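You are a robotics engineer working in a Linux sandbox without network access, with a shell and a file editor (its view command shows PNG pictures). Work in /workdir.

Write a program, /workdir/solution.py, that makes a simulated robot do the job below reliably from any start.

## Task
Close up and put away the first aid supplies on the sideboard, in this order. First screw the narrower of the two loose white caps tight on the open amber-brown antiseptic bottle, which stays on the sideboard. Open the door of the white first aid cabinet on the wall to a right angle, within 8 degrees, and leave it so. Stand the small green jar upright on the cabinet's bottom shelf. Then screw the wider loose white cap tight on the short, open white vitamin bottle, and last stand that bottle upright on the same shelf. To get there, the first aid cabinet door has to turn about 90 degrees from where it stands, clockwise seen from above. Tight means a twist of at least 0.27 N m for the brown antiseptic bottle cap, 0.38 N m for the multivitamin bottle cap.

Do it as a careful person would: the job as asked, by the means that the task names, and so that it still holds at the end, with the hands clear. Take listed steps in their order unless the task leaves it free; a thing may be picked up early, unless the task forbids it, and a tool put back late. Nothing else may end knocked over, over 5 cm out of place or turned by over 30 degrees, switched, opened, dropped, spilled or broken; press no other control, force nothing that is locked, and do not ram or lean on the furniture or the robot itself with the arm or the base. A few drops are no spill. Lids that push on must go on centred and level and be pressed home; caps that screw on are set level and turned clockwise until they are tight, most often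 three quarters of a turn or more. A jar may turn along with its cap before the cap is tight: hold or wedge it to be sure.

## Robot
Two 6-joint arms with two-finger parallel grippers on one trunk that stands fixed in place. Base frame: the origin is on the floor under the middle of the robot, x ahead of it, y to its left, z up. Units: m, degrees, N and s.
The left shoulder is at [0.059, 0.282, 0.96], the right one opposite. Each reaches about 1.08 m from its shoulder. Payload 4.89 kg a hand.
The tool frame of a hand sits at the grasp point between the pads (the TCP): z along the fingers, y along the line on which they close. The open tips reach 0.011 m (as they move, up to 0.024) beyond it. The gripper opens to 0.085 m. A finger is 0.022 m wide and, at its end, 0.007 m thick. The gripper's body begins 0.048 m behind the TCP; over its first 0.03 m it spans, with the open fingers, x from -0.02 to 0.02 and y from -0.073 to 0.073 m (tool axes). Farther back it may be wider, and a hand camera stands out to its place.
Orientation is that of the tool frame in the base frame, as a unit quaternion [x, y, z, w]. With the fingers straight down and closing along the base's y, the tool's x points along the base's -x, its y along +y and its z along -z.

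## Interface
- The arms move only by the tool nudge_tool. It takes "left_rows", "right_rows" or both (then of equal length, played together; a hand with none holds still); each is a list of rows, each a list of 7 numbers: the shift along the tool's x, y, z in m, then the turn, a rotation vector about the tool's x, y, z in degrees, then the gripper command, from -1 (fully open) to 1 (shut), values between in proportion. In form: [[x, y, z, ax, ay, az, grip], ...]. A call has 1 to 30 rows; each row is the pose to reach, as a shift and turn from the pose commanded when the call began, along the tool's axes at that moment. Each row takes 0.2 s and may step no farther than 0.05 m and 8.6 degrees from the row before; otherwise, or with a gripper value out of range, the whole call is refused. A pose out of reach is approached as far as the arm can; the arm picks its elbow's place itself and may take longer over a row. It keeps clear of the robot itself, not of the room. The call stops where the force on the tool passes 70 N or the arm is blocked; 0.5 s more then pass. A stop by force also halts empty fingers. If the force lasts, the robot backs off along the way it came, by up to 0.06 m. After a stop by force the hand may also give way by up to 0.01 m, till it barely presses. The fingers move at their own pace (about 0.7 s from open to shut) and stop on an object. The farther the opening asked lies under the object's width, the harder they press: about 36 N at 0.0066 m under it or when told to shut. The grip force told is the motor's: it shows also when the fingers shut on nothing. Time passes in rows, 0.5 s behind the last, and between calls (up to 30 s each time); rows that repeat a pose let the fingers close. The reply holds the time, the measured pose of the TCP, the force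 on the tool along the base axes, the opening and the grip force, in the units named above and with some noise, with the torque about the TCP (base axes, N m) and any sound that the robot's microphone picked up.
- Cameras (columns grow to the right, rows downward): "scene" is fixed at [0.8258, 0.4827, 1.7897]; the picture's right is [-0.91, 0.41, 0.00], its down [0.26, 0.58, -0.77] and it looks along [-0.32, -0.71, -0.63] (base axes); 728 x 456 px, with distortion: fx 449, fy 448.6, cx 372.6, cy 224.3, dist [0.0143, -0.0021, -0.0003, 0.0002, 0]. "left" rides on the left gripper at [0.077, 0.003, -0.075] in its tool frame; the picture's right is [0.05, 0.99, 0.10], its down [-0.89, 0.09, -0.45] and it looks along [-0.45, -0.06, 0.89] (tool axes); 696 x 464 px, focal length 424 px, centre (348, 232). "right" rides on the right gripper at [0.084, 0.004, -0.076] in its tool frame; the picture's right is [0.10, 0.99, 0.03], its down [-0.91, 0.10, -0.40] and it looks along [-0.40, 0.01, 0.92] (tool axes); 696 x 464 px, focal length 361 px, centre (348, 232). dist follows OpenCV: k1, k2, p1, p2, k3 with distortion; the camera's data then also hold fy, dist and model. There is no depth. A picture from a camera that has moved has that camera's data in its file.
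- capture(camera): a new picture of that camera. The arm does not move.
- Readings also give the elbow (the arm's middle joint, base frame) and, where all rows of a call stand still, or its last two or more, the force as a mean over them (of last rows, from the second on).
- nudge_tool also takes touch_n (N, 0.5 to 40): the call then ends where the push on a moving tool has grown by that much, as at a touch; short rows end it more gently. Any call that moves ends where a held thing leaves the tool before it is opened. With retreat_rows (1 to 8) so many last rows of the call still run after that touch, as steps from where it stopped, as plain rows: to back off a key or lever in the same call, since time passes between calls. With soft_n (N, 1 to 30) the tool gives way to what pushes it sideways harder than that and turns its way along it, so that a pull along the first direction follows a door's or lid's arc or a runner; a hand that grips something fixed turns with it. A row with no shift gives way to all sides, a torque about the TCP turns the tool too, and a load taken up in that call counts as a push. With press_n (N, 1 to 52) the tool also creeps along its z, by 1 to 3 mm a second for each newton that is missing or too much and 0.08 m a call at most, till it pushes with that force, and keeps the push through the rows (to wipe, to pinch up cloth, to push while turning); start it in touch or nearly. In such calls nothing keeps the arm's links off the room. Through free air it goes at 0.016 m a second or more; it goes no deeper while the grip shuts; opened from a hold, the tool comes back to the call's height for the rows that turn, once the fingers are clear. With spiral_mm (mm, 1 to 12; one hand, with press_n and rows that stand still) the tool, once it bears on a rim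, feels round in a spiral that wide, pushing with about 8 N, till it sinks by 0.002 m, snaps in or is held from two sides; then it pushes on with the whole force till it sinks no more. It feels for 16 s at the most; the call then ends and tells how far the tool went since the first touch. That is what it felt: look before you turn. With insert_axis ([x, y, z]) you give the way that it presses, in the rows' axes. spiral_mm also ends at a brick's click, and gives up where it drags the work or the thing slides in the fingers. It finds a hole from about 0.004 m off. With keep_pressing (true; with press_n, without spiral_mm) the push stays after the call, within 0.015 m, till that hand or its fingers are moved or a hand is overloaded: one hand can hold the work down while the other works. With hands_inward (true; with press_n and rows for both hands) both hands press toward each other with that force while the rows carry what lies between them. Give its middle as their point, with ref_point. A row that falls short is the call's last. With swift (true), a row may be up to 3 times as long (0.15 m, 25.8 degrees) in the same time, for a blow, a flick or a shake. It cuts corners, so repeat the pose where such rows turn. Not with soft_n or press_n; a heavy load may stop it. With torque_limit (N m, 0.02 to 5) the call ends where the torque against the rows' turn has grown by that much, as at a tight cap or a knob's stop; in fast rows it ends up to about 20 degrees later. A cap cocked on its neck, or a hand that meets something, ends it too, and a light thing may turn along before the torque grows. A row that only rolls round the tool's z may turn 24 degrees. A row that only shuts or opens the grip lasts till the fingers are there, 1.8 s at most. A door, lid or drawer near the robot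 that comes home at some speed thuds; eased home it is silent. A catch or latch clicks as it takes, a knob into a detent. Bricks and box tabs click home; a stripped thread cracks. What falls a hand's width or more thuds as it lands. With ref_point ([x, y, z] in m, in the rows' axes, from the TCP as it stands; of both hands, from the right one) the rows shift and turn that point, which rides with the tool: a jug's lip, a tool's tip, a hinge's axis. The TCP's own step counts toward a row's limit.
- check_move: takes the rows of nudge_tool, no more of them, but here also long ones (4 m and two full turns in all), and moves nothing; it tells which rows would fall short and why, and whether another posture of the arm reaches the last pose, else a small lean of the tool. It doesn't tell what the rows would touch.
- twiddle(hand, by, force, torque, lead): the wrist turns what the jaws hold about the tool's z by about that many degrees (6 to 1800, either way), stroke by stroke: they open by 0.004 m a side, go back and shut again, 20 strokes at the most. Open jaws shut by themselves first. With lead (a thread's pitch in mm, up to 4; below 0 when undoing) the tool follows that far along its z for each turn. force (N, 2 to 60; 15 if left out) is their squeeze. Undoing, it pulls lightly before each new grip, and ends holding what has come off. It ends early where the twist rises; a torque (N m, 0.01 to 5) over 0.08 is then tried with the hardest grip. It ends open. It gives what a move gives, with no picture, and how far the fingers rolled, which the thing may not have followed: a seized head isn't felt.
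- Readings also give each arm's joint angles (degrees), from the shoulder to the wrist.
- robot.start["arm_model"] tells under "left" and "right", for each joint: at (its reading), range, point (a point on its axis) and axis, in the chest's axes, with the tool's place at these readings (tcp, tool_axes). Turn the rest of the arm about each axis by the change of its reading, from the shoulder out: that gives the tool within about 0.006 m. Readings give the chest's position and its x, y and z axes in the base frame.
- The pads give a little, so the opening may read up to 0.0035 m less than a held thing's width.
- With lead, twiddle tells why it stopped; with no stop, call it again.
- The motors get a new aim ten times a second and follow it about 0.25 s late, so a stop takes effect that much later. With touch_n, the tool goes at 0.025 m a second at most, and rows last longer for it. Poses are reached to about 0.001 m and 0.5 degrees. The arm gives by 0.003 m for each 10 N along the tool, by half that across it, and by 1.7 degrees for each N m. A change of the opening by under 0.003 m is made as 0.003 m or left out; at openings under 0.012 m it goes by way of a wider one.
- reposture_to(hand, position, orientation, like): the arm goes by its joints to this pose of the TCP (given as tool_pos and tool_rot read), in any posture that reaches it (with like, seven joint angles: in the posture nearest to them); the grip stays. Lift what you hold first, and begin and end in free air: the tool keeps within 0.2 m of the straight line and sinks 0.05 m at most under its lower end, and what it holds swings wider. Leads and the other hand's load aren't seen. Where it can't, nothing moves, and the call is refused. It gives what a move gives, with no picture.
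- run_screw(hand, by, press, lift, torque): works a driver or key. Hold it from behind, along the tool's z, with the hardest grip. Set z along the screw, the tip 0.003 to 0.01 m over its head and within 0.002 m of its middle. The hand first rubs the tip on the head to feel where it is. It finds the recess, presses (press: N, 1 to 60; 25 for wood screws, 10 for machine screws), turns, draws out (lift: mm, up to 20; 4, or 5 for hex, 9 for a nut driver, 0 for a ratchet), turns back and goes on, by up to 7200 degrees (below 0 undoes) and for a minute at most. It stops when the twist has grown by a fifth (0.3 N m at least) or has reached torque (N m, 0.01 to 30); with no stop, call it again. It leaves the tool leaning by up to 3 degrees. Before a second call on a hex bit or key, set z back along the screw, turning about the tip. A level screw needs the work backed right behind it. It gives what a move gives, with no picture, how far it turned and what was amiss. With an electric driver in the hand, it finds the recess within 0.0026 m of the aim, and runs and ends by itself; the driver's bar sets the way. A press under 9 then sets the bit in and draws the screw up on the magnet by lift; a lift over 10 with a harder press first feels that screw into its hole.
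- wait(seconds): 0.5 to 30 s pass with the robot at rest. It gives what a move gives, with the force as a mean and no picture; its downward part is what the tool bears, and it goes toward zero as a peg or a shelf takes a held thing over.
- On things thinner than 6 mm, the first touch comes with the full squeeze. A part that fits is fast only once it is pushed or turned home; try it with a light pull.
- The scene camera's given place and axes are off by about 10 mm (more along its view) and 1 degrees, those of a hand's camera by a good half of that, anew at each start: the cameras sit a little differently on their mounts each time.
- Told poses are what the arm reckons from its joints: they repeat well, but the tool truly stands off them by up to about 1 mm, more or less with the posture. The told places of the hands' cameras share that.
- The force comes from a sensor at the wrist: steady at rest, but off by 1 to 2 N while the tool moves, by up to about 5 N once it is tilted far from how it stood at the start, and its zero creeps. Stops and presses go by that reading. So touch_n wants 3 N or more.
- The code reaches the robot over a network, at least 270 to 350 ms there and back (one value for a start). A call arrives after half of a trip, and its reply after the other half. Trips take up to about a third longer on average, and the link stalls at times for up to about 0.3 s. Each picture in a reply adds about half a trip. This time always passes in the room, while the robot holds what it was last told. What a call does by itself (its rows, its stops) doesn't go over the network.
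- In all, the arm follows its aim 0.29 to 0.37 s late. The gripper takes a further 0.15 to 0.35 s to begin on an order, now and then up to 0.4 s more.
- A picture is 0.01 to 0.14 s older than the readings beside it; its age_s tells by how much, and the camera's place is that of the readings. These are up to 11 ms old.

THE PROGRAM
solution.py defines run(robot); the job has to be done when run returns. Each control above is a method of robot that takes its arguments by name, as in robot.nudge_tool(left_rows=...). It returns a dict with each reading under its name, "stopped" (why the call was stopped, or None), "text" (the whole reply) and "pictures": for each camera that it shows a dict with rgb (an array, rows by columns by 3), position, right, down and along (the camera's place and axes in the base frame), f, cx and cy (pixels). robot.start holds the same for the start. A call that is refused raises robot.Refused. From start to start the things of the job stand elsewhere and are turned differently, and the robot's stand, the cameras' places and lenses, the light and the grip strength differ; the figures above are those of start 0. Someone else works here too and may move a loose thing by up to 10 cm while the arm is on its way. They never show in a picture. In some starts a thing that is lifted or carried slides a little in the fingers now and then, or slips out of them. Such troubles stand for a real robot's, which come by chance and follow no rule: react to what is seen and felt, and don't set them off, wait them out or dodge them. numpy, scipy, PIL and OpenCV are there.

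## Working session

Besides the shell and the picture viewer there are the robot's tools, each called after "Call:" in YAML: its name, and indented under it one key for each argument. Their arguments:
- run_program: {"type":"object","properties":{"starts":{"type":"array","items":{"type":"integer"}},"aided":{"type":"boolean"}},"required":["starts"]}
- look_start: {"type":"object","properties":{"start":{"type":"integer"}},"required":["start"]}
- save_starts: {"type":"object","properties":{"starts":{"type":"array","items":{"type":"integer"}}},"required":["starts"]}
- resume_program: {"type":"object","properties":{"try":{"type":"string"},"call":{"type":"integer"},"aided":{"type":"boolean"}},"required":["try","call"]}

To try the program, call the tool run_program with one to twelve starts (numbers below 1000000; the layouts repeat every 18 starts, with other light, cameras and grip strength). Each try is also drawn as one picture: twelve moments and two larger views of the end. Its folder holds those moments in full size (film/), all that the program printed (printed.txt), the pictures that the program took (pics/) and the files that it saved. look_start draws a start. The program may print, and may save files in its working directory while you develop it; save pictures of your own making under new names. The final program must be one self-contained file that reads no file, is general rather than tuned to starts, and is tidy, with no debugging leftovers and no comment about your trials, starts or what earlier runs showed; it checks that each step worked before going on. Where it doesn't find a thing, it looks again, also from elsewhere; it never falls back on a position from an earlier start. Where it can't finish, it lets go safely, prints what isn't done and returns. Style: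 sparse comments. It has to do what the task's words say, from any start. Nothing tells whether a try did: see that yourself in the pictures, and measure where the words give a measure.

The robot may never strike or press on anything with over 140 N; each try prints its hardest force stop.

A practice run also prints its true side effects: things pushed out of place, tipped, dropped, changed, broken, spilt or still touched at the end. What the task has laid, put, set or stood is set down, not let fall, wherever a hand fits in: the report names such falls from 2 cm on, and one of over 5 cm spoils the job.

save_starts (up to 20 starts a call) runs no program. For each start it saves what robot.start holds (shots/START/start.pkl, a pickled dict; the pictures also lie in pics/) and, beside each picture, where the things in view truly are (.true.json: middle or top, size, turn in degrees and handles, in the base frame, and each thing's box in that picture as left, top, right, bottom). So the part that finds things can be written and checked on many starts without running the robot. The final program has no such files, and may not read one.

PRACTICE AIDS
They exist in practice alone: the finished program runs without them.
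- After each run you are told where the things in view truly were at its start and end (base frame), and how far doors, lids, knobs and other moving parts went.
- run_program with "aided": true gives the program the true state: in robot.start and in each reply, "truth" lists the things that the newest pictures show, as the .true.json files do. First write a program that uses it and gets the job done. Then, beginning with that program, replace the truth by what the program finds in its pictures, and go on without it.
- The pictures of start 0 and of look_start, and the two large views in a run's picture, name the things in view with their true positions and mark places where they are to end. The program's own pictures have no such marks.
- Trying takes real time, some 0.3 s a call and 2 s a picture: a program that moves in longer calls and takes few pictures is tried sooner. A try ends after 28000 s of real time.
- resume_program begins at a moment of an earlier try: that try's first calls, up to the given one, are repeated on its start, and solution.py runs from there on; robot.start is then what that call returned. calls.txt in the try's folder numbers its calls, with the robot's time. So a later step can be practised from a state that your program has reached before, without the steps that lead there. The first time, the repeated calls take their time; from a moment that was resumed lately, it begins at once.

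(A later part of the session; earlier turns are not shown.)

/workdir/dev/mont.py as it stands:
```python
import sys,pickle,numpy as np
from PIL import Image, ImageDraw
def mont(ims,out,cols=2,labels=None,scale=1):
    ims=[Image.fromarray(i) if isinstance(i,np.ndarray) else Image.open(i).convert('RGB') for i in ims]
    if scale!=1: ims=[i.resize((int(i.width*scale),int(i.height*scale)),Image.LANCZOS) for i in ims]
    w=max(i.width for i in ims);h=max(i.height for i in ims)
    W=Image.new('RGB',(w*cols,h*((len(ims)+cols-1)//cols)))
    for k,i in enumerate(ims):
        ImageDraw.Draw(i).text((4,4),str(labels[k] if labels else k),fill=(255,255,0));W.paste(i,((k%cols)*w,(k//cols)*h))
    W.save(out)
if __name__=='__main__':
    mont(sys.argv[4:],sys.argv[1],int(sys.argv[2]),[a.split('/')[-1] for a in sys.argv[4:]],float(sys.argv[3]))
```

```bash
cd /workdir && cat src/p1_geometry.py
```

```text
"""Cap two bottles, open the wall cabinet and stand the supplies on its bottom shelf.

All work is done in a room frame found from the pictures: origin at the back right corner of the
sideboard's top, x into the wall, y to the left, z up. Units are metres and radians. A pose is a
4 x 4 matrix, and most helpers take whole batches of poses or points.
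"""
import itertools
from dataclasses import dataclass, field, replace
from functools import cached_property, lru_cache

import cv2
import numpy as np
from scipy import ndimage
from scipy.optimize import least_squares
from scipy.spatial.distance import cdist
from scipy.spatial.transform import Rotation

DEG = np.pi / 180
AHEAD, LEFT, UP = np.eye(3)
RANDOM = np.random.default_rng(0)

TABLE_DEPTH, TABLE_LENGTH, USUAL_TABLE_HEIGHT = 0.418, 1.4, 0.8

# Cabinet sizes; places are counted from the lower end of the hinge.
DOOR_WIDTH, DOOR_HEIGHT, DOOR_THICKNESS = 0.358, 0.456, 0.016
KNOB = np.array([-0.0255, -0.3128, 0.1825])
LETTERING = np.array([0.0, -0.159, 0.329])
PANEL, SHELF_TOP, SHELF_ROOM = 0.012, 0.010, 0.138

UPPER_ARM, FOREARM, WRIST_SIDE, WRIST_LINK, TOOL_LENGTH = 0.425, 0.392, 0.134, 0.1, 0.242
JOINT_LOW = np.array([-170, -95, 2, -66, -170, -175]) * DEG
JOINT_HIGH = np.array([170, 112, 164, 273, 170, 175]) * DEG
JOINT_RESERVE = np.array([4, 3, 12, 4, 4, 6]) * DEG
OPEN, NARROW = 0.085, 0.014


class Trouble(Exception):
    """A step did not work out; it may work after a new look."""


@dataclass(frozen=True)
class Shape:
    """A round thing, given by its outline as (radius, height) from the foot upwards."""
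    name: str
    outline: tuple

    @property
    def radius(self):
        return max(r for r, _ in self.outline)

    @property
    def height(self):
        return self.outline[-1][1]

    def radius_at(self, z):
        radii, heights = zip(*self.outline)
        return np.interp(z, heights, radii, left=0, right=0)


BROWN = Shape("antiseptic bottle", ((0.0225, 0), (0.025, 0.004), (0.025, 0.088), (0.0228, 0.098),
                                    (0.0175, 0.108), (0.0115, 0.114), (0.0115, 0.132)))
VITAMIN = Shape("vitamin bottle", ((0.0235, 0), (0.026, 0.004), (0.026, 0.066), (0.024, 0.073),
                                   (0.0192, 0.081), (0.0192, 0.096)))
JAR = Shape("green jar", ((0.0195, 0), (0.0215, 0.003), (0.0215, 0.03), (0.016, 0.038),
                          (0.018, 0.041), (0.018, 0.054)))
NARROW_CAP = Shape("narrow cap", ((0.015, 0), (0.0147, 0.015), (0.014, 0.016)))
WIDE_CAP = Shape("wide cap", ((0.022, 0), (0.0217, 0.017), (0.021, 0.018)))


# ---------------------------------------------------------------- geometry

def unit(v):
    return v / np.maximum(np.linalg.norm(v, axis=-1, keepdims=True), 1e-12)


def vector(x, y, z):
    return np.stack(np.broadcast_arrays(x, y, z), -1).astype(float)


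def make_pose(rotation=np.eye(3), place=np.zeros(3)):
    pose = np.zeros(np.broadcast_shapes(np.shape(rotation)[:-2], np.shape(place)[:-1]) + (4, 4))
    pose[..., :3, :3], pose[..., :3, 3], pose[..., 3, 3] = rotation, place, 1
    return pose


def yaw_pose(yaw, place=np.zeros(3)):
    c, s = np.cos(yaw), np.sin(yaw)
    return make_pose(np.stack([vector(c, s, 0), vector(-s, c, 0), vector(0 * c, 0, 1)], -1), place)


def small_pose(twist):
    return make_pose(Rotation.from_rotvec(twist[3:]).as_matrix(), twist[:3])


def shifted(pose, by):
    return make_pose(pose[..., :3, :3], pose[..., :3, 3] + by)


def apply(pose, points):
    return np.einsum("...ij,...j->...i", pose[..., :3, :3], points) + pose[..., :3, 3]


def grid(*axes):
    return np.stack(np.meshgrid(*axes, indexing="ij"), -1).reshape(-1, len(axes))


def box_distance(points, low, high):
    over = [np.maximum(low[k] - points[..., k], points[..., k] - high[k]) for k in range(3)]
    outside = np.sqrt(sum(np.maximum(o, 0) ** 2 for o in over))
    return outside + np.minimum(np.maximum.reduce(over), 0)


def post_distance(points, foot, radius, height):
    out = np.hypot(points[..., 0] - foot[0], points[..., 1] - foot[1]) - radius
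    over = np.abs(points[..., 2] - foot[2] - height / 2) - height / 2
    return np.hypot(np.maximum(out, 0), np.maximum(over, 0)) + np.minimum(np.maximum(out, over), 0)


# ---------------------------------------------------------------- arm model

def tip_reach(width):
    """How far the fingertips stand beyond the TCP at this opening."""
    return np.sqrt(0.0572 ** 2 - (width / 2 - 0.005) ** 2) - 0.033


def hand_balls(width):
    """Balls (x, y, z, radius) in the tool frame that cover the gripper and its camera."""
    tip, half = tip_reach(width), width / 2
    balls = [(0, 0, z, 0.04) for z in (-0.2, -0.17, -0.14, -0.115)]
    balls += [(0.08, 0, -0.099, 0.02), (0.052, 0, -0.113, 0.012), (0, 0, -0.076, 0.028)]
    for s in (-1, 1):
        knuckle = np.array([0, s * (half + 0.019), tip - 0.05, 0.015])
        root = np.array([0, s * 0.056, 2 * tip - 0.11, 0.016])
        balls += [*np.linspace(knuckle, root, 3), (0, s * 0.022, -0.078, 0.026),
                  (0, s * (half + 0.009), tip - 0.044, 0.014),
                  (0, s * (half / 2 + 0.011), tip / 2 - 0.062, 0.02)]
        balls += [(-0.043, s * 0.007, z, 0.0125) for z in (-0.094, -0.112)]
        for x in (-1, 1):
            balls += [(x * 0.008, s * (half + 0.004), tip - 0.0035, 0.004),
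                      (x * 0.005, s * (half + 0.007), tip - 0.013, 0.0075),
                      (x * 0.005, s * (half + 0.007), tip - 0.027, 0.0075)]
    return np.array(balls)


# Balls over the links: (share of the upper arm, of the forearm, inward, along the wrist, radius).
UPPER_BALLS = ([(0, 0, 0, 0, 0.078), (0, 0, 0.07, 0, 0.066), (0, 0, 0.145, 0, 0.074),
                (1, 0, 0.145, 0, 0.072), (1, 0, 0.08, 0, 0.064), (1, 0, 0.03, 0, 0.058)]
               + [(t, 0, 0.138, 0, 0.056) for t in np.linspace(0.13, 0.87, 8)])
FOREARM_BALLS = [(1, t, 0.007, 0, 0.042) for t in np.linspace(0.03, 0.9, 11)]
WRIST_BALLS = [(1, 1, -0.012, 0, 0.048), (1, 1, 0.035, 0, 0.045), (1, 1, 0.085, 0, 0.045),
               (1, 1, WRIST_SIDE, -0.016, 0.049), (1, 1, WRIST_SIDE, 0.025, 0.045),
               (1, 1, WRIST_SIDE, 0.062, 0.045)]
LINK_BALLS = np.array(UPPER_BALLS + FOREARM_BALLS + WRIST_BALLS)
WRIST_END_BALLS = np.array([(0, 0, -0.258, 0.049), (0, 0, -0.228, 0.044)])


@lru_cache(64)
def tool_balls(width):
    return np.vstack([WRIST_END_BALLS, hand_balls(width)])


class Arm:
    """Kinematics and last known state of one arm."""

    def __init__(self, name, base):
        self.name, self.side = name, 1 if name == "left" else -1
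        self.base_on_robot = self.base = make_pose(place=base)
        self.joints = self.pose = self.aim = self.force = self.torque = self.rest = None
        self.width = self.opening = OPEN

    def plane(self, q1):
        """Forward and outward directions of the plane in which the arm bends."""
        heading = np.arctan2(self.base[1, 0], self.base[0, 0]) - self.side * q1
        c, s = np.cos(heading), np.sin(heading)
        return vector(c, s, 0), self.side * vector(-s, c, 0)

    def chain(self, joints):
        forward, outward = self.plane(joints[..., 0])
        _, q2, q3, q4, q5, q6 = np.moveaxis(joints, -1, 0)[..., None]
        upper = UPPER_ARM * (np.sin(q2) * forward + np.cos(q2) * UP)
        fore = FOREARM * (np.sin(q2 + q3) * forward + np.cos(q2 + q3) * UP)
        dip = q2 + q3 - q4
        wrist = np.cos(dip) * forward - np.sin(dip) * UP
        z = -np.cos(q5) * outward - np.sin(q5) * (np.sin(dip) * forward + np.cos(dip) * UP)
        x = -wrist * np.cos(q6) + self.side * np.cross(z, wrist) * np.sin(q6)
        tcp = (self.base[:3, 3] + upper + fore - WRIST_SIDE * outward + WRIST_LINK * wrist
               + TOOL_LENGTH * z)
        links = np.stack([upper, fore, -outward, wrist], -2)
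        return links, make_pose(np.stack([x, np.cross(z, x), z], -1), tcp)

    def forward(self, joints):
        return self.chain(joints)[1]

    def inverse(self, pose, posture):
        """Joints for a posture (signs of wrist and shoulder); NaN where out of reach."""
        flip, shoulder = posture
        z = pose[..., :3, 2]
        centre = pose[..., :3, 3] - TOOL_LENGTH * z - self.base[:3, 3]
        local = centre @ self.base[:3, :3]
        with np.errstate(invalid="ignore"):
            skew = np.arcsin(WRIST_SIDE / np.hypot(local[..., 0], local[..., 1]))
            q1 = (-self.side * np.arctan2(local[..., 1], local[..., 0])
                  - np.where(shoulder > 0, skew, np.pi - skew))
            forward, outward = self.plane(q1)
            q5 = flip * np.arccos(np.clip(-np.sum(z * outward, -1), -1, 1))
            dip = np.arctan2(-flip * np.sum(z * forward, -1), -flip * z[..., 2])
            out = np.sum(centre * forward, -1) - WRIST_LINK * np.cos(dip)
            high = centre[..., 2] + WRIST_LINK * np.sin(dip)
            q3 = np.arccos((out ** 2 + high ** 2 - UPPER_ARM ** 2 - FOREARM ** 2)
                           / (2 * UPPER_ARM * FOREARM))
        q2 = np.arctan2(out, high) - np.arctan2(FOREARM * np.sin(q3),
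                                                UPPER_ARM + FOREARM * np.cos(q3))
        wrist = np.cos(dip)[..., None] * forward - np.sin(dip)[..., None] * UP
        x = pose[..., :3, 0]
        q6 = np.arctan2(self.side * np.sum(np.cross(z, wrist) * x, -1), -np.sum(wrist * x, -1))
        middle = (JOINT_LOW + JOINT_HIGH) / 2
        joints = np.stack([q1, q2, q3, q2 + q3 - dip, q5, q6], -1)
        joints = (joints - middle + np.pi) % (2 * np.pi) - np.pi + middle
        usable = within_limits(joints) & (np.abs(posture_measures(joints)) > 1).all(-1)
        return np.where(usable[..., None], joints, np.nan)

    def balls(self, joints, on_tool):
        """Centres and radii of the balls over the links, then of those on the tool."""
        links, tool = self.chain(joints)
        moved = on_tool[:, :3] @ np.swapaxes(tool[..., :3, :3], -1, -2) + tool[..., None, :3, 3]
        centres = np.concatenate([self.base[:3, 3] + LINK_BALLS[:, :4] @ links, moved], -2)
        return centres, np.concatenate([LINK_BALLS[:, 4], on_tool[:, 3]])


def within_limits(joints):
    return ((joints > JOINT_LOW + JOINT_RESERVE) & (joints < JOINT_HIGH - JOINT_RESERVE)).all(-1)


def posture_measures(joints):
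    """Signed distances from the wrist and shoulder singularities; under 1 is too near."""
    _, q2, q3, q4, q5, _ = np.moveaxis(joints, -1, 0)
    out = UPPER_ARM * np.sin(q2) + FOREARM * np.sin(q2 + q3) + WRIST_LINK * np.cos(q2 + q3 - q4)
    return np.stack([q5 / (12 * DEG), out / 0.06], -1)


def posture_of(joints):
    return tuple(np.sign(posture_measures(joints)))


# ---------------------------------------------------------------- room model

CELL = 0.004
FIELD_CORNER = np.array([-0.5, -0.08, 0.0])
FIELD_CELLS = (126, 251, 76)
TALLEST_CLUTTER = 0.24


@dataclass(frozen=True)
class Room:
    """What is known of the surroundings. Whatever has not been seen yet counts as blocked."""
    robot: np.ndarray
    hinge: np.ndarray = None
    door: float = 0.0
    clutter: np.ndarray = None
    things: dict = field(default_factory=dict)
    shelf_boxes: tuple = ()

    def without(self, *shapes):
        return replace(self, things={s: p for s, p in self.things.items() if s not in shapes})

    def with_thing(self, shape, foot):
        return replace(self, things={**self.things, shape: np.asarray(foot, float)})

    @cached_property
    def boxes(self):
        seen_to = 0 if self.clutter is None else FIELD_CORNER[1] + CELL * FIELD_CELLS[1] - 0.06
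        boxes = [((0, -9, -9), (9, 9, 9)),
                 ((-TABLE_DEPTH, 0, -9), (0, TABLE_LENGTH, 0)),
                 ((-TABLE_DEPTH - 0.025, 0, -9), (0, TABLE_LENGTH, -0.06)),
                 ((-TABLE_DEPTH, seen_to, 0), (0, TABLE_LENGTH, TALLEST_CLUTTER))]
        if self.hinge is None:
            return boxes + [((-0.2, -9, TALLEST_CLUTTER), (0, 9, 9))]
        front, wide, high = DOOR_THICKNESS, DOOR_WIDTH + 0.002, DOOR_HEIGHT + 0.002
        carcass = [((front, -wide, -0.002), (1, 0.002, SHELF_TOP)),
                   ((front, -wide, SHELF_TOP + SHELF_ROOM), (1, 0.002, high)),
                   ((front, -wide, 0), (1, PANEL - wide, high)),
                   ((front, -2 * PANEL, 0), (1, 0.002, high)), *self.shelf_boxes]
        return boxes + [(self.hinge + low, self.hinge + top) for low, top in carcass]

    def door_distance(self, points, angle, knob=True):
        local = apply(yaw_pose(angle), points - self.hinge)
        gap = box_distance(local, (0, -DOOR_WIDTH, 0), (DOOR_THICKNESS, 0, DOOR_HEIGHT))
        return np.minimum(gap, np.linalg.norm(local - KNOB, axis=-1) - 0.018) if knob else gap

    def loose_distance(self, points):
        gaps = [post_distance(points, foot, shape.radius, shape.height + 0.004)
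                for shape, foot in self.things.items()]
        if self.clutter is not None:
            index = (points - FIELD_CORNER) / CELL
            inside = np.clip(index, 0, np.array(FIELD_CELLS) - 1)
            near = self.clutter[tuple(np.moveaxis(np.rint(inside).astype(int), -1, 0))]
            gaps.append(near + 0.7 * CELL * np.abs(index - inside).max(-1))
        return np.minimum.reduce(gaps + [np.ones(points.shape[:-1])])

    def fixed_distance(self, points):
        return np.minimum.reduce([box_distance(points, *box) for box in self.boxes])

    def trunk_distance(self, points):
        local = apply(np.linalg.inv(self.robot), points)
        return np.minimum.reduce([box_distance(local, (-0.15, -0.57, 0), (0.15, 0.57, 0.8)),
                                  post_distance(local, (-0.1, 0, 0.8), 0.04, 0.75),
                                  box_distance(local, (-0.13, -0.11, 1.45), (0.05, 0.11, 1.64))])


@dataclass(frozen=True)
class Space:
    """The room as one arm meets it: with a given opening, load and other arm."""
    arm: Arm
    room: Room
    width: float
    other: tuple
    load: np.ndarray = None

    def clearance(self, joints, door=None):
        """Least gap for each row of joints, -1 for NaN. With door angles, the knob is held."""
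        gaps = np.full(joints.shape[:-1], -1.0)
        valid = np.isfinite(joints).all(-1)
        angles = np.broadcast_to(self.room.door if door is None else door, valid.shape)[valid]
        joints = joints[valid]
        parts = [self.gaps(joints[k:k + 400], angles[k:k + 400, None], door is None)
                 for k in range(0, len(joints), 400)]
        gaps[valid] = np.concatenate(parts or [[]])
        return gaps

    def gaps(self, joints, door, knob):
        own = tool_balls(self.width)
        centres, radii = self.arm.balls(joints, own if self.load is None else np.vstack([own, self.load]))
        gap = self.room.fixed_distance(centres)
        load = slice(len(LINK_BALLS) + len(own), None)
        gap[:, load] = np.where(np.abs(centres[:, load, 2] - 0.03) < 0.03, 1, gap[:, load])
        gap = np.minimum.reduce([gap, self.room.loose_distance(centres),
                                 self.room.trunk_distance(centres) - 0.01])
        if self.room.hinge is not None:
            gap = np.minimum(gap, self.room.door_distance(centres, door, knob))
        if self.other is not None:
            apart = cdist(centres.reshape(-1, 3), self.other[0]) - self.other[1]
            gap = np.minimum(gap, apart.min(-1).reshape(gap.shape) - 0.004)
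        least = (gap - radii).min(-1)
        upper, fore = len(UPPER_BALLS), len(UPPER_BALLS) + len(FOREARM_BALLS)
        for a, b in ((slice(upper), slice(fore, None)), (slice(upper, fore), slice(len(LINK_BALLS) + 2, None))):
            square = ((centres[:, a] ** 2).sum(-1)[:, :, None] + (centres[:, b] ** 2).sum(-1)[:, None]
                      - 2 * centres[:, a] @ np.swapaxes(centres[:, b], 1, 2))
            apart = np.sqrt(np.abs(square)) - radii[a, None] - radii[b]
            least = np.minimum(least, apart.min((1, 2)) - 0.004)
        return least


# ---------------------------------------------------------------- path search

class Search:
    """Two-tree random search through any set of coordinates that can be turned into joints."""

    def __init__(self, space, low, high, scale, to_joints=np.asarray):
        self.space, self.to_joints = space, to_joints
        self.low, self.high, self.scale = np.array(low), np.array(high), np.array(scale)
        self.margin, self.ends = 0.0, []

    def length(self, path):
        return np.linalg.norm(np.diff(path, axis=0) * self.scale, axis=1).sum()

    def advance(self, a, b):
        """The farthest free state on the way from a to b, and whether that is b."""
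        states = np.linspace(a, b, int(self.length([a, b]) / max(self.margin, 0.008)) + 3)
        joints = self.to_joints(states)
        margin = np.full(len(states), self.margin)
        for end, gap in self.ends:
            away = np.linalg.norm((states - end) * self.scale, axis=1)
            margin = np.minimum(margin, gap - 0.001 + 0.1 * np.maximum(away - 0.02, 0))
        step = np.abs(np.diff(joints, axis=0)).max(-1)
        measures = posture_measures(joints)
        # A singularity may only be crossed briskly, or the arm would not follow the plan.
        lingers = (np.abs(measures[1:]) < 0.9) & (np.abs(np.diff(measures, axis=0)) < 3.5 * step[:, None])
        free = (self.space.clearance(joints[1:]) >= margin[1:]) & (step < 0.3) & ~lingers.any(-1)
        return (b, True) if free.all() else (states[max(np.argmin(free) - 1, 0)], False)

    def grow(self, start, goal, tries):
        trees = [([start], [None]), ([goal], [None])]
        for turn in range(tries):
            target, tips = RANDOM.uniform(self.low, self.high), []
            for states, parents in (trees[turn % 2], trees[1 - turn % 2]):
                near = np.argmin(np.linalg.norm((np.array(states) - target) * self.scale, axis=1))
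                if not tips:
                    moved = RANDOM.random(len(start)) < RANDOM.choice([0.5, 1])
                    target = states[near] + (target - states[near]) * moved * RANDOM.uniform(0.2, 0.8)
                target, arrived = self.advance(states[near], target)
                if self.length([states[near], target]) < 0.005 and not (arrived and tips):
                    break
                states.append(target)
                parents.append(near)
                tips.append(arrived)
            if tips[1:] == [True]:
                return branch(*trees[0])[::-1] + branch(*trees[1])[1:]
        return None

    def shorten(self, path):
        for _ in range(60):
            if len(path) < 3:
                break
            i, j = sorted(RANDOM.choice(len(path) - 1, 2, replace=False))
            a = path[i] + (path[i + 1] - path[i]) * RANDOM.random()
            b = path[j] + (path[j + 1] - path[j]) * RANDOM.random()
            if self.length([a, b]) < 0.95 * self.length([a, *path[i + 1:j + 1], b]) and self.advance(a, b)[1]:
                path = path[:i + 1] + [a, b] + path[j + 1:]
        short, i = [path[0]], 0
        while i < len(path) - 1:
            i = next((j for j in range(len(path) - 1, i + 1, -1) if self.advance(path[i], path[j])[1]), i + 1)
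            short.append(path[i])
        return short

    def path(self, start, goal, margins, tries=400):
        """Corner states of a free path that keeps the first of the margins it can; else None."""
        gaps = self.space.clearance(self.to_joints(np.array([start, goal])))
        if gaps[0] < -0.02 or gaps[1] < -0.002:
            return None
        self.ends = list(zip((start, goal), gaps))
        for self.margin in margins:
            if self.advance(start, goal)[1]:
                return [start, goal]
            found = []
            while len(found) < 3 and (path := self.grow(start, goal, tries)):
                found.append(self.shorten(path))
            if found:
                return min(found, key=self.length)
        return None


def branch(states, parents):
    path, k = [], len(states) - 1
    while k is not None:
        path.append(states[k])
        k = parents[k]
    return path


def joint_path(space, start, goal):
    search = Search(space, JOINT_LOW + JOINT_RESERVE, JOINT_HIGH - JOINT_RESERVE,
                    (0.7, 0.7, 0.5, 0.28, 0.26, 0.1))
    return search.path(start, goal, (0.035, 0.02, 0.012))
```

```bash
cd /workdir && cat src/p2_pictures.py src/p5_motion.py dev/lib.py
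```

```text
# ---------------------------------------------------------------- pictures

class View:
    """A picture together with the pose of its camera in the room."""

    def __init__(self, camera, picture, robot_balls):
        self.camera, self.rgb = camera, np.asarray(picture["rgb"], np.uint8)
        self.focal, self.centre = picture["f"], np.array([picture["cx"], picture["cy"]]) - 0.5
        axes = np.column_stack([picture[k] for k in ("right", "down", "along")])
        self.told = self.pose = make_pose(Rotation.from_matrix(axes).as_matrix(), picture["position"])
        self.unmasked = np.ones(self.rgb.shape[:2], np.float32)
        self.mask(*robot_balls)

    def mask(self, centres, radii):
        """Leave out the parts of the picture in which the robot may stand."""
        turn = np.linspace(0, 2 * np.pi, 16)[:, None]
        for centre, radius in zip(centres, radii + 0.008):
            way = centre - self.eye
            if way @ self.pose[:3, 2] > 0.01 and np.linalg.norm(way) > 1.1 * radius:
                across = unit(np.cross(way, self.pose[:3, 0]))
                wide = radius / np.sqrt(1 - radius ** 2 / (way @ way))
                rim = centre + wide * (np.cos(turn) * across + np.sin(turn) * unit(np.cross(way, across)))
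                cv2.fillPoly(self.unmasked, [np.clip(self.project(rim), -9999, 9999).astype(np.int32)], 0)

    @property
    def eye(self):
        return self.pose[:3, 3]

    def project(self, points):
        local = (points - self.eye) @ self.pose[:3, :3]
        return self.centre + self.focal * local[..., :2] / np.maximum(local[..., 2:], 1e-4)

    def rays(self, pixels, pose=None):
        flat = (pixels - self.centre) / self.focal
        return unit(vector(flat[..., 0], flat[..., 1], 1)) @ (self.pose if pose is None else pose)[:3, :3].T

    def sees(self, pixels):
        return sample(self.unmasked, pixels) > 0.99

    @cached_property
    def tones(self):
        """Logarithms of brightness, of red over green and of blue over green."""
        r, g, b = cv2.split(np.log(cv2.GaussianBlur(self.rgb.astype(np.float32), (0, 0), 0.8) + 4))
        return cv2.merge([(r + g + b) / 3, r - g, b - g])

    @cached_property
    def features(self):
        light = self.tones[..., 0] - cv2.GaussianBlur(self.tones[..., 0], (0, 0), 12)
        finder = cv2.SIFT_create(2500, contrastThreshold=0.012, enable_precise_upscale=True)
        points, looks = finder.detectAndCompute((128 + 127 * np.tanh(2.5 * light)).astype(np.uint8),
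                                                self.unmasked.astype(np.uint8))
        if looks is None:
            return np.zeros((2, 2)), np.zeros((2, 128))
        return np.array([p.pt for p in points]), np.sqrt(looks / looks.sum(1, keepdims=True))


def sample(image, pixels):
    """Interpolated values of an image at any array of (column, row); zero outside."""
    flat = np.clip(np.nan_to_num(pixels), -9, 9999).reshape(-1, 2).astype(np.float32)
    padded = np.pad(flat, ((0, 1000 - len(flat) % 1000), (0, 0))).reshape(-1, 1000, 2)
    values = cv2.remap(image, padded, None, cv2.INTER_LINEAR)
    return values.reshape((-1,) + image.shape[2:])[:len(flat)].reshape(pixels.shape[:-1] + image.shape[2:])


def ramp(value, start, end):
    return np.clip((value - start) / (end - start), 0, 1)


def cross_rays(eye_a, rays_a, eye_b, rays_b):
    """Angle by which two rays miss each other, their depths, and their meeting point."""
    normal = np.cross(rays_a, rays_b)
    size = np.linalg.norm(normal, axis=-1) + 1e-9
    depth_a = np.sum(np.cross(eye_b - eye_a, rays_b) * normal, -1) / size ** 2
    depth_b = np.sum(np.cross(eye_b - eye_a, rays_a) * normal, -1) / size ** 2
    miss = normal @ (eye_b - eye_a) / size / (np.hypot(depth_a, depth_b) + 1e-9)
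    middle = (eye_a + rays_a * depth_a[..., None] + eye_b + rays_b * depth_b[..., None]) / 2
    return miss, np.minimum(depth_a, depth_b), middle


def match(a, b):
    """Pixels at which two views show the same details."""
    (pixels_a, looks_a), (pixels_b, looks_b) = a.features, b.features
    unlike = 1 - looks_a @ looks_b.T
    partner = unlike.argmin(1)
    best, second = np.partition(unlike, 1, axis=1)[:, :2].T
    miss, depth, _ = cross_rays(a.eye, a.rays(pixels_a), b.eye, b.rays(pixels_b[partner]))
    good = ((unlike.argmin(0)[partner] == np.arange(len(partner))) & (best < 0.72 * second)
            & (np.abs(miss) < 0.04) & (depth > 0.15) & (depth < 2.5))
    return pixels_a[good], pixels_b[partner[good]]


def calibrate(views):
    """How each hand camera truly sits on its mount, and the points that the views agree on."""
    pairs = [(a, b, *match(a, b)) for a, b in itertools.combinations(views, 2)]
    pairs = [pair for pair in pairs if len(pair[2]) > 8]
    if len(pairs) < 3:
        raise Trouble("the pictures have too little in common")
    expected = np.tile([0.006] * 3 + [0.01] * 3, 2)

    def mounts(x):
        return {"left": small_pose(x[:6]), "right": small_pose(x[6:])}

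    def crossings(x):
        mount = mounts(x)
        for a, b, pixels_a, pixels_b in pairs:
            at_a, at_b = a.told @ mount[a.camera], b.told @ mount[b.camera]
            yield cross_rays(at_a[:3, 3], a.rays(pixels_a, at_a), at_b[:3, 3], b.rays(pixels_b, at_b))

    def errors(x):
        return np.concatenate([400 * miss for miss, _, _ in crossings(x)] + [0.4 * x / expected])

    x = np.zeros(12)
    for scale in (3, 1, 0.5):
        x = least_squares(errors, x, loss="cauchy", f_scale=scale, x_scale=expected, ftol=1e-6).x
    return mounts(x), np.concatenate([point[np.abs(miss) < 0.002] for miss, _, point in crossings(x)])


def edge_strength(view, points, normals):
    """Change of tone across an outline, one value per point; NaN where it is not in view."""
    pixels = view.project(points)
    step = unit(view.project(points + 0.001 * normals) - pixels)
    change = np.linalg.norm(sample(view.tones, pixels + step) - sample(view.tones, pixels - step), axis=-1)
    return np.where(view.sees(pixels + 2 * step) & view.sees(pixels - 2 * step), change, np.nan)


# ---------------------------------------------------------------- sideboard and cabinet

def find_sideboard(views):
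    """Rough pose of the sideboard's back right corner: where its box covers the most wood."""
    eyes, rays, votes = [], [], []
    for view in views:
        pixels = grid(np.arange(5, view.rgb.shape[1], 12), np.arange(5, view.rgb.shape[0], 12))
        pixels = pixels[view.sees(pixels)]
        tones = sample(cv2.medianBlur(view.tones, 5), pixels)
        warmth = 2 * tones[:, 1] - tones[:, 2]
        votes.append(ramp(warmth - np.percentile(warmth, 20), 0.15, 0.45) - 0.35)
        rays.append(view.rays(pixels))
        eyes.append(np.broadcast_to(view.eye, rays[-1].shape))
    eyes, rays, votes = map(np.concatenate, (eyes, rays, votes))

    def best_end(yaw, wall, ends):
        eye, ray = apply(yaw_pose(-yaw), eyes), apply(yaw_pose(-yaw), rays) + 1e-9
        deep = np.sort((np.array([[wall - TABLE_DEPTH], [wall]]) - eye[:, 0]) / ray[:, 0], 0)
        high = np.sort((np.array([[0.05], [USUAL_TABLE_HEIGHT]]) - eye[:, 2]) / ray[:, 2], 0)
        span = np.array([np.maximum(np.maximum(deep[0], high[0]), 0), np.minimum(deep[1], high[1])])
        hit = span[0] < span[1]
        along = np.sort(eye[hit, 1] + span[:, hit] * ray[hit, 1], 0)
        scores = ((along[1] > ends[:, None]) & (along[0] < ends[:, None] + TABLE_LENGTH)) @ votes[hit]
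        return scores.max(), yaw, wall, ends[scores.argmax()]

    score, yaw, wall, end = 0, 0, 1, 0
    for turn, far, aside, count in ((1.5, 0.4, 1.4, 41), (0.12, 0.06, 0.1, 17)):
        steps = np.linspace(-1, 1, count)
        score, yaw, wall, end = max(best_end(a, b, end + aside * steps)
                                    for a, b in grid(yaw + turn * steps, wall + far * steps[::2]))
    if score < 100 or score < 0.6 * np.maximum(votes, 0).sum():
        raise Trouble("the sideboard is not in sight")
    return yaw_pose(yaw) @ make_pose(place=(wall, end, USUAL_TABLE_HEIGHT))


def refine_sideboard(views, points):
    """Exact pose of the sideboard's corner within the rough room frame."""
    over = (box_distance(points, (-TABLE_DEPTH, 0, -0.05), (0, TABLE_LENGTH, 0.05)) < 0)
    heights = points[over, 2]
    if len(heights) < 30:
        raise Trouble("the sideboard's top shows too little detail")
    level = heights[(np.abs(heights - heights[:, None]) < 0.002).sum(1).argmax()]
    level = np.median(heights[np.abs(heights - level) < 0.003])
    back, end = vector(0, np.linspace(0.01, 0.9, 60), 0), vector(np.linspace(-0.4, -0.01, 30), 0, 0)
    outline = np.vstack([back, end, back - TABLE_DEPTH * AHEAD])
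    normals = np.repeat([AHEAD, LEFT, AHEAD], [60, 30, 60], 0)
    weights = np.repeat([1, 1, 0.2], [60, 30, 60])
    best = np.zeros(3)
    for spread, count in ((0.04, 25), (0.005, 11)):
        tries = best + grid(*[np.linspace(-spread, spread, count)] * 3) * (1.5, 1, 1)
        poses = yaw_pose(tries[:, :1], vector(tries[:, 1:2], tries[:, 2:], level))
        moved = apply(poses, outline)
        score = sum(np.nan_to_num(np.tanh(3 * edge_strength(v, moved, normals))) @ weights for v in views)
        best = tries[score.argmax()]
    return yaw_pose(best[0], (best[1], best[2], level))


# ---------------------------------------------------------------- robot control

class Driver:
    """Moves the arms and takes pictures, in terms of the room frame."""

    def __init__(self, robot):
        self.robot, start = robot, robot.start
        self.arms = [Arm(name, np.add(start["chest position"], start["arm_model"][name]["point"][0]))
                     for name in ("left", "right")]
        self.room = Room(np.eye(4))
        self.mounts = {arm.name: np.eye(4) for arm in self.arms}
        self.read(start)
        self.views = [self.as_view(arm, start["pictures"][arm.name]) for arm in self.arms]
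        self.lenses = {arm.name: np.linalg.inv(arm.pose) @ view.pose
                       for arm, view in zip(self.arms, self.views)}
        for arm in self.arms:
            arm.aim = arm.pose

    def read(self, reply):
        for arm in self.arms:
            told = {key: np.array(reply[f"{arm.name}_{key}"], float)
                    for key in ("tool_pos", "tool_rot", "force", "torque", "width", "joint angles")}
            arm.pose = self.room.robot @ make_pose(Rotation.from_quat(told["tool_rot"]).as_matrix(),
                                                   told["tool_pos"])
            arm.joints, arm.width = np.delete(told["joint angles"], 2) * DEG, float(told["width"])
            arm.force = self.room.robot[:3, :3] @ reply.get(f"{arm.name}_mean force", told["force"])
            arm.torque = self.room.robot[:3, :3] @ told["torque"]
        return reply

    def move_frame(self, origin):
        """Put the room frame at a pose that is given in the present room frame."""
        change = np.linalg.inv(origin)
        self.room = replace(self.room, robot=change @ self.room.robot)
        for arm in self.arms:
            arm.base, arm.pose, arm.aim = change @ arm.base, change @ arm.pose, change @ arm.aim
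        for view in self.views:
            self.place(view)

    def other(self, arm):
        return self.arms[arm is self.arms[0]]

    def space(self, arm, room=None, width=None, load=None):
        other = self.other(arm)
        return Space(arm, room or self.room, width or round(arm.width, 3),
                     other.balls(other.joints, tool_balls(round(other.width, 3))), load)

    def place(self, view):
        view.pose = self.room.robot @ view.told @ self.mounts[view.camera]
        return view

    def as_view(self, arm, picture):
        centres, radii = zip(*(a.balls(a.joints, tool_balls(round(a.width, 3))) for a in self.arms))
        centres = apply(np.linalg.inv(self.room.robot), np.vstack(centres))
        return self.place(View(arm.name, picture, (centres, np.concatenate(radii))))

    def capture(self, arm):
        return self.as_view(arm, self.robot.capture(camera=arm.name)["pictures"][arm.name])

    def play(self, arm, poses, **options):
        """Send poses as rows. Tells whether a stop that the options ask for ended the move."""
        grip = float(np.clip(1 - 2 * arm.opening / OPEN, -1, 1))
        for part in np.array_split(np.array(poses), -(-len(poses) // 30)):
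            steps = np.linalg.inv(arm.aim) @ part
            turns = Rotation.from_matrix(steps[:, :3, :3]).as_rotvec(degrees=True)
            rows = np.column_stack([steps[:, :3, 3], unwound(turns), np.full(len(part), grip)])
            reply = self.read(self.robot.nudge_tool(**{f"{arm.name}_rows": rows.tolist()}, **options))
            short = any("out of reach" in key for key in reply)
            arm.aim = arm.pose if reply["stopped"] or short or "press_n" in options else part[-1]
            if short:
                raise Trouble(f"the {arm.name} arm fell short of its aim")
            if reply["stopped"] and not options:
                raise Trouble(reply["stopped"])
            if reply["stopped"]:
                return True
        return False

    def set_opening(self, arm, opening):
        if opening != arm.opening:
            arm.opening = opening
            self.play(arm, [arm.aim])

    def follow(self, arm, path, to_joints=np.asarray, pace=1.0):
        """Go along the corner states of a planned path, slowing down at each corner."""
        joints = []
        for a, b in zip(path, path[1:]):
            fine = to_joints(np.linspace(a, b, 30))
            count = row_count(arm.forward(fine), pace, 29 * np.abs(np.diff(fine, axis=0)).max())
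            joints.extend(to_joints(a + (b - a) * eased(count)[:, None]))
        self.play(arm, arm.forward(np.array(joints)))
        if np.abs(arm.joints - joints[-1]).max() > 6 * DEG:
            raise Trouble(f"the {arm.name} arm took another posture than planned")

    def travel(self, arm, joints, **surroundings):
        path = joint_path(self.space(arm, **surroundings), arm.joints, joints)
        if path is None:
            raise Trouble(f"the {arm.name} arm finds no free way")
        self.follow(arm, path)

    def line(self, arm, goal, pace=0.5, **options):
        return self.play(arm, blend(arm.aim, goal, eased(row_count(np.array([arm.aim, goal]), pace))),
                         **options)

    def viewpoints(self, arm, eye, target, top):
        """Joints that bring the camera near a place, facing a target; the best come first."""
        count = 2500
        spread = np.linspace(0, 1, count)[:, None] ** 2
        eyes = eye + spread * (RANDOM.normal(size=(count, 3)) * (0.12, 0.12, 0.05)
                               + 0.5 * RANDOM.random((count, 1)) * (arm.base[:3, 3] - eye) * (1, 1, 0))
        along = unit(target - eyes)
        right = unit(np.cross(along, top))
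        roll = RANDOM.normal(size=count) * 0.9
        lens = make_pose(np.stack([right, np.cross(along, right), along], -1), eyes) @ yaw_pose(roll)
        joints = arm.inverse(lens @ np.linalg.inv(self.lenses[arm.name]), posture_of(arm.joints))
        cost = (np.linalg.norm(eyes - eye, axis=1) + 0.04 * np.abs(roll)
                + 0.01 * np.linalg.norm(joints - arm.joints, axis=1))
        free = self.space(arm).clearance(joints) > 0.03
        return joints[free][np.argsort(cost[free])]

    def look(self, arm, eye, target, top):
        """A picture from about that place, with its upper edge towards `top`; None if out of reach."""
        self.set_opening(arm, NARROW)
        for joints in self.viewpoints(arm, np.array(eye), np.array(target), np.array(top))[:60:20]:
            if path := joint_path(self.space(arm), arm.joints, joints):
                self.follow(arm, path + [joints])
                return self.capture(arm)
        return None

    def park(self, arm):
        if np.abs(arm.joints - arm.rest)[:3].max() > 2 * DEG:
            self.set_opening(arm, NARROW)
            self.travel(arm, arm.rest)


def unwound(turns):
    """Rotation vectors in degrees that run on smoothly past a half turn."""
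    turns = turns.copy()
    for k in range(1, len(turns)):
        around = turns[k] - 360 * unit(turns[k])
        if np.linalg.norm(around - turns[k - 1]) < np.linalg.norm(turns[k] - turns[k - 1]):
            turns[k] = around
    return turns


def eased(count):
    speed = np.minimum(np.minimum(np.arange(count) + 1, np.arange(count)[::-1] + 0.4), 3)
    return np.cumsum(speed) / speed.sum()


def row_count(poses, pace, joint_sweep=0.0):
    steps = np.linalg.inv(poses[:-1]) @ poses[1:]
    way = len(steps) * np.linalg.norm(steps[:, :3, 3], axis=1).max()
    turn = len(steps) * Rotation.from_matrix(steps[:, :3, :3]).magnitude().max()
    return int(max(way / 0.04, max(turn, joint_sweep) / (7.5 * DEG)) / pace) + 4


def blend(a, b, shares):
    turn = Rotation.from_matrix(a[:3, :3].T @ b[:3, :3]).as_rotvec()
    return make_pose(a[:3, :3] @ Rotation.from_rotvec(np.outer(shares, turn)).as_matrix(),
                     a[:3, 3] + np.outer(shares, b[:3, 3] - a[:3, 3]))


def resting_joints(arm, other, room):
    """A folded posture well away from the sideboard, the door's swing and the other arm's work."""
    joints = grid(np.arange(-150, 151, 10), [-45, -25], [75, 100], [0], [90], [0]) * DEG
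    joints[:, 3] = joints[:, 1] + joints[:, 2]
    centres, radii = arm.balls(joints, tool_balls(NARROW))
    lane = np.vstack([np.linspace(other.base[:3, 3], (-0.4, y, 0), 12) for y in (0, 0.45)])
    apart = np.minimum(np.linalg.norm(centres[..., None, :2] - lane[:, :2], axis=-1).min(-1) - 0.15,
                       box_distance(centres, (-0.52, -0.05, -9), (0, 0.55, 9))) - radii
    facing = arm.plane(joints[:, 0])[0] @ unit(((-0.2, 0.3, 0) - arm.base[:3, 3]) * (1, 1, 0))
    score = (np.minimum(apart, 0.2).mean(1) + np.minimum(apart[:, 3:].min(1), 0.15) + 0.01 * facing
             + 20 * np.minimum(Space(arm, room, NARROW, None).clearance(joints), 0.04))
    return joints[score.argmax()]
import sys,pickle,json,time,glob,os
sys.path.insert(0,'/workdir/dev')
from mont import mont
for _f in sorted(glob.glob('/workdir/src/p*.py')): exec(compile(open(_f).read(),_f,'exec'))
np.set_printoptions(precision=4,suppress=True,linewidth=200)
def start(s): return pickle.load(open(f'/workdir/shots/{s}/start.pkl','rb'))
HINGE=np.array([-.147,.429,.322])
def true_frame(s):
    "pose of robot base in room frame"
    T={t['name']:t for t in json.load(open(f'/workdir/shots/{s%18}/pics/000_scene.true.json'))['things']}
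    d=T['first aid cabinet door'];v=np.array(d['handles'][0])-d['pivot'];yaw=np.arctan2(v[1],v[0])+94.65*DEG
    W=yaw_pose(yaw,[*d['pivot'][:2],T['green balm jar']['foot_top_z'][0]])@make_pose(place=-HINGE*[1,1,0])
    return np.linalg.inv(W),T
def arms_for(F):
    A=[Arm('left',[.06,.42,.96]),Arm('right',[.06,-.42,.96])]
    for a in A: a.base=F@a.base_on_robot
    return A
NAMES={'brown antiseptic bottle':BROWN,'multivitamin bottle':VITAMIN,'green balm jar':JAR,'brown antiseptic bottle cap':NARROW_CAP,'multivitamin bottle cap':WIDE_CAP}
```

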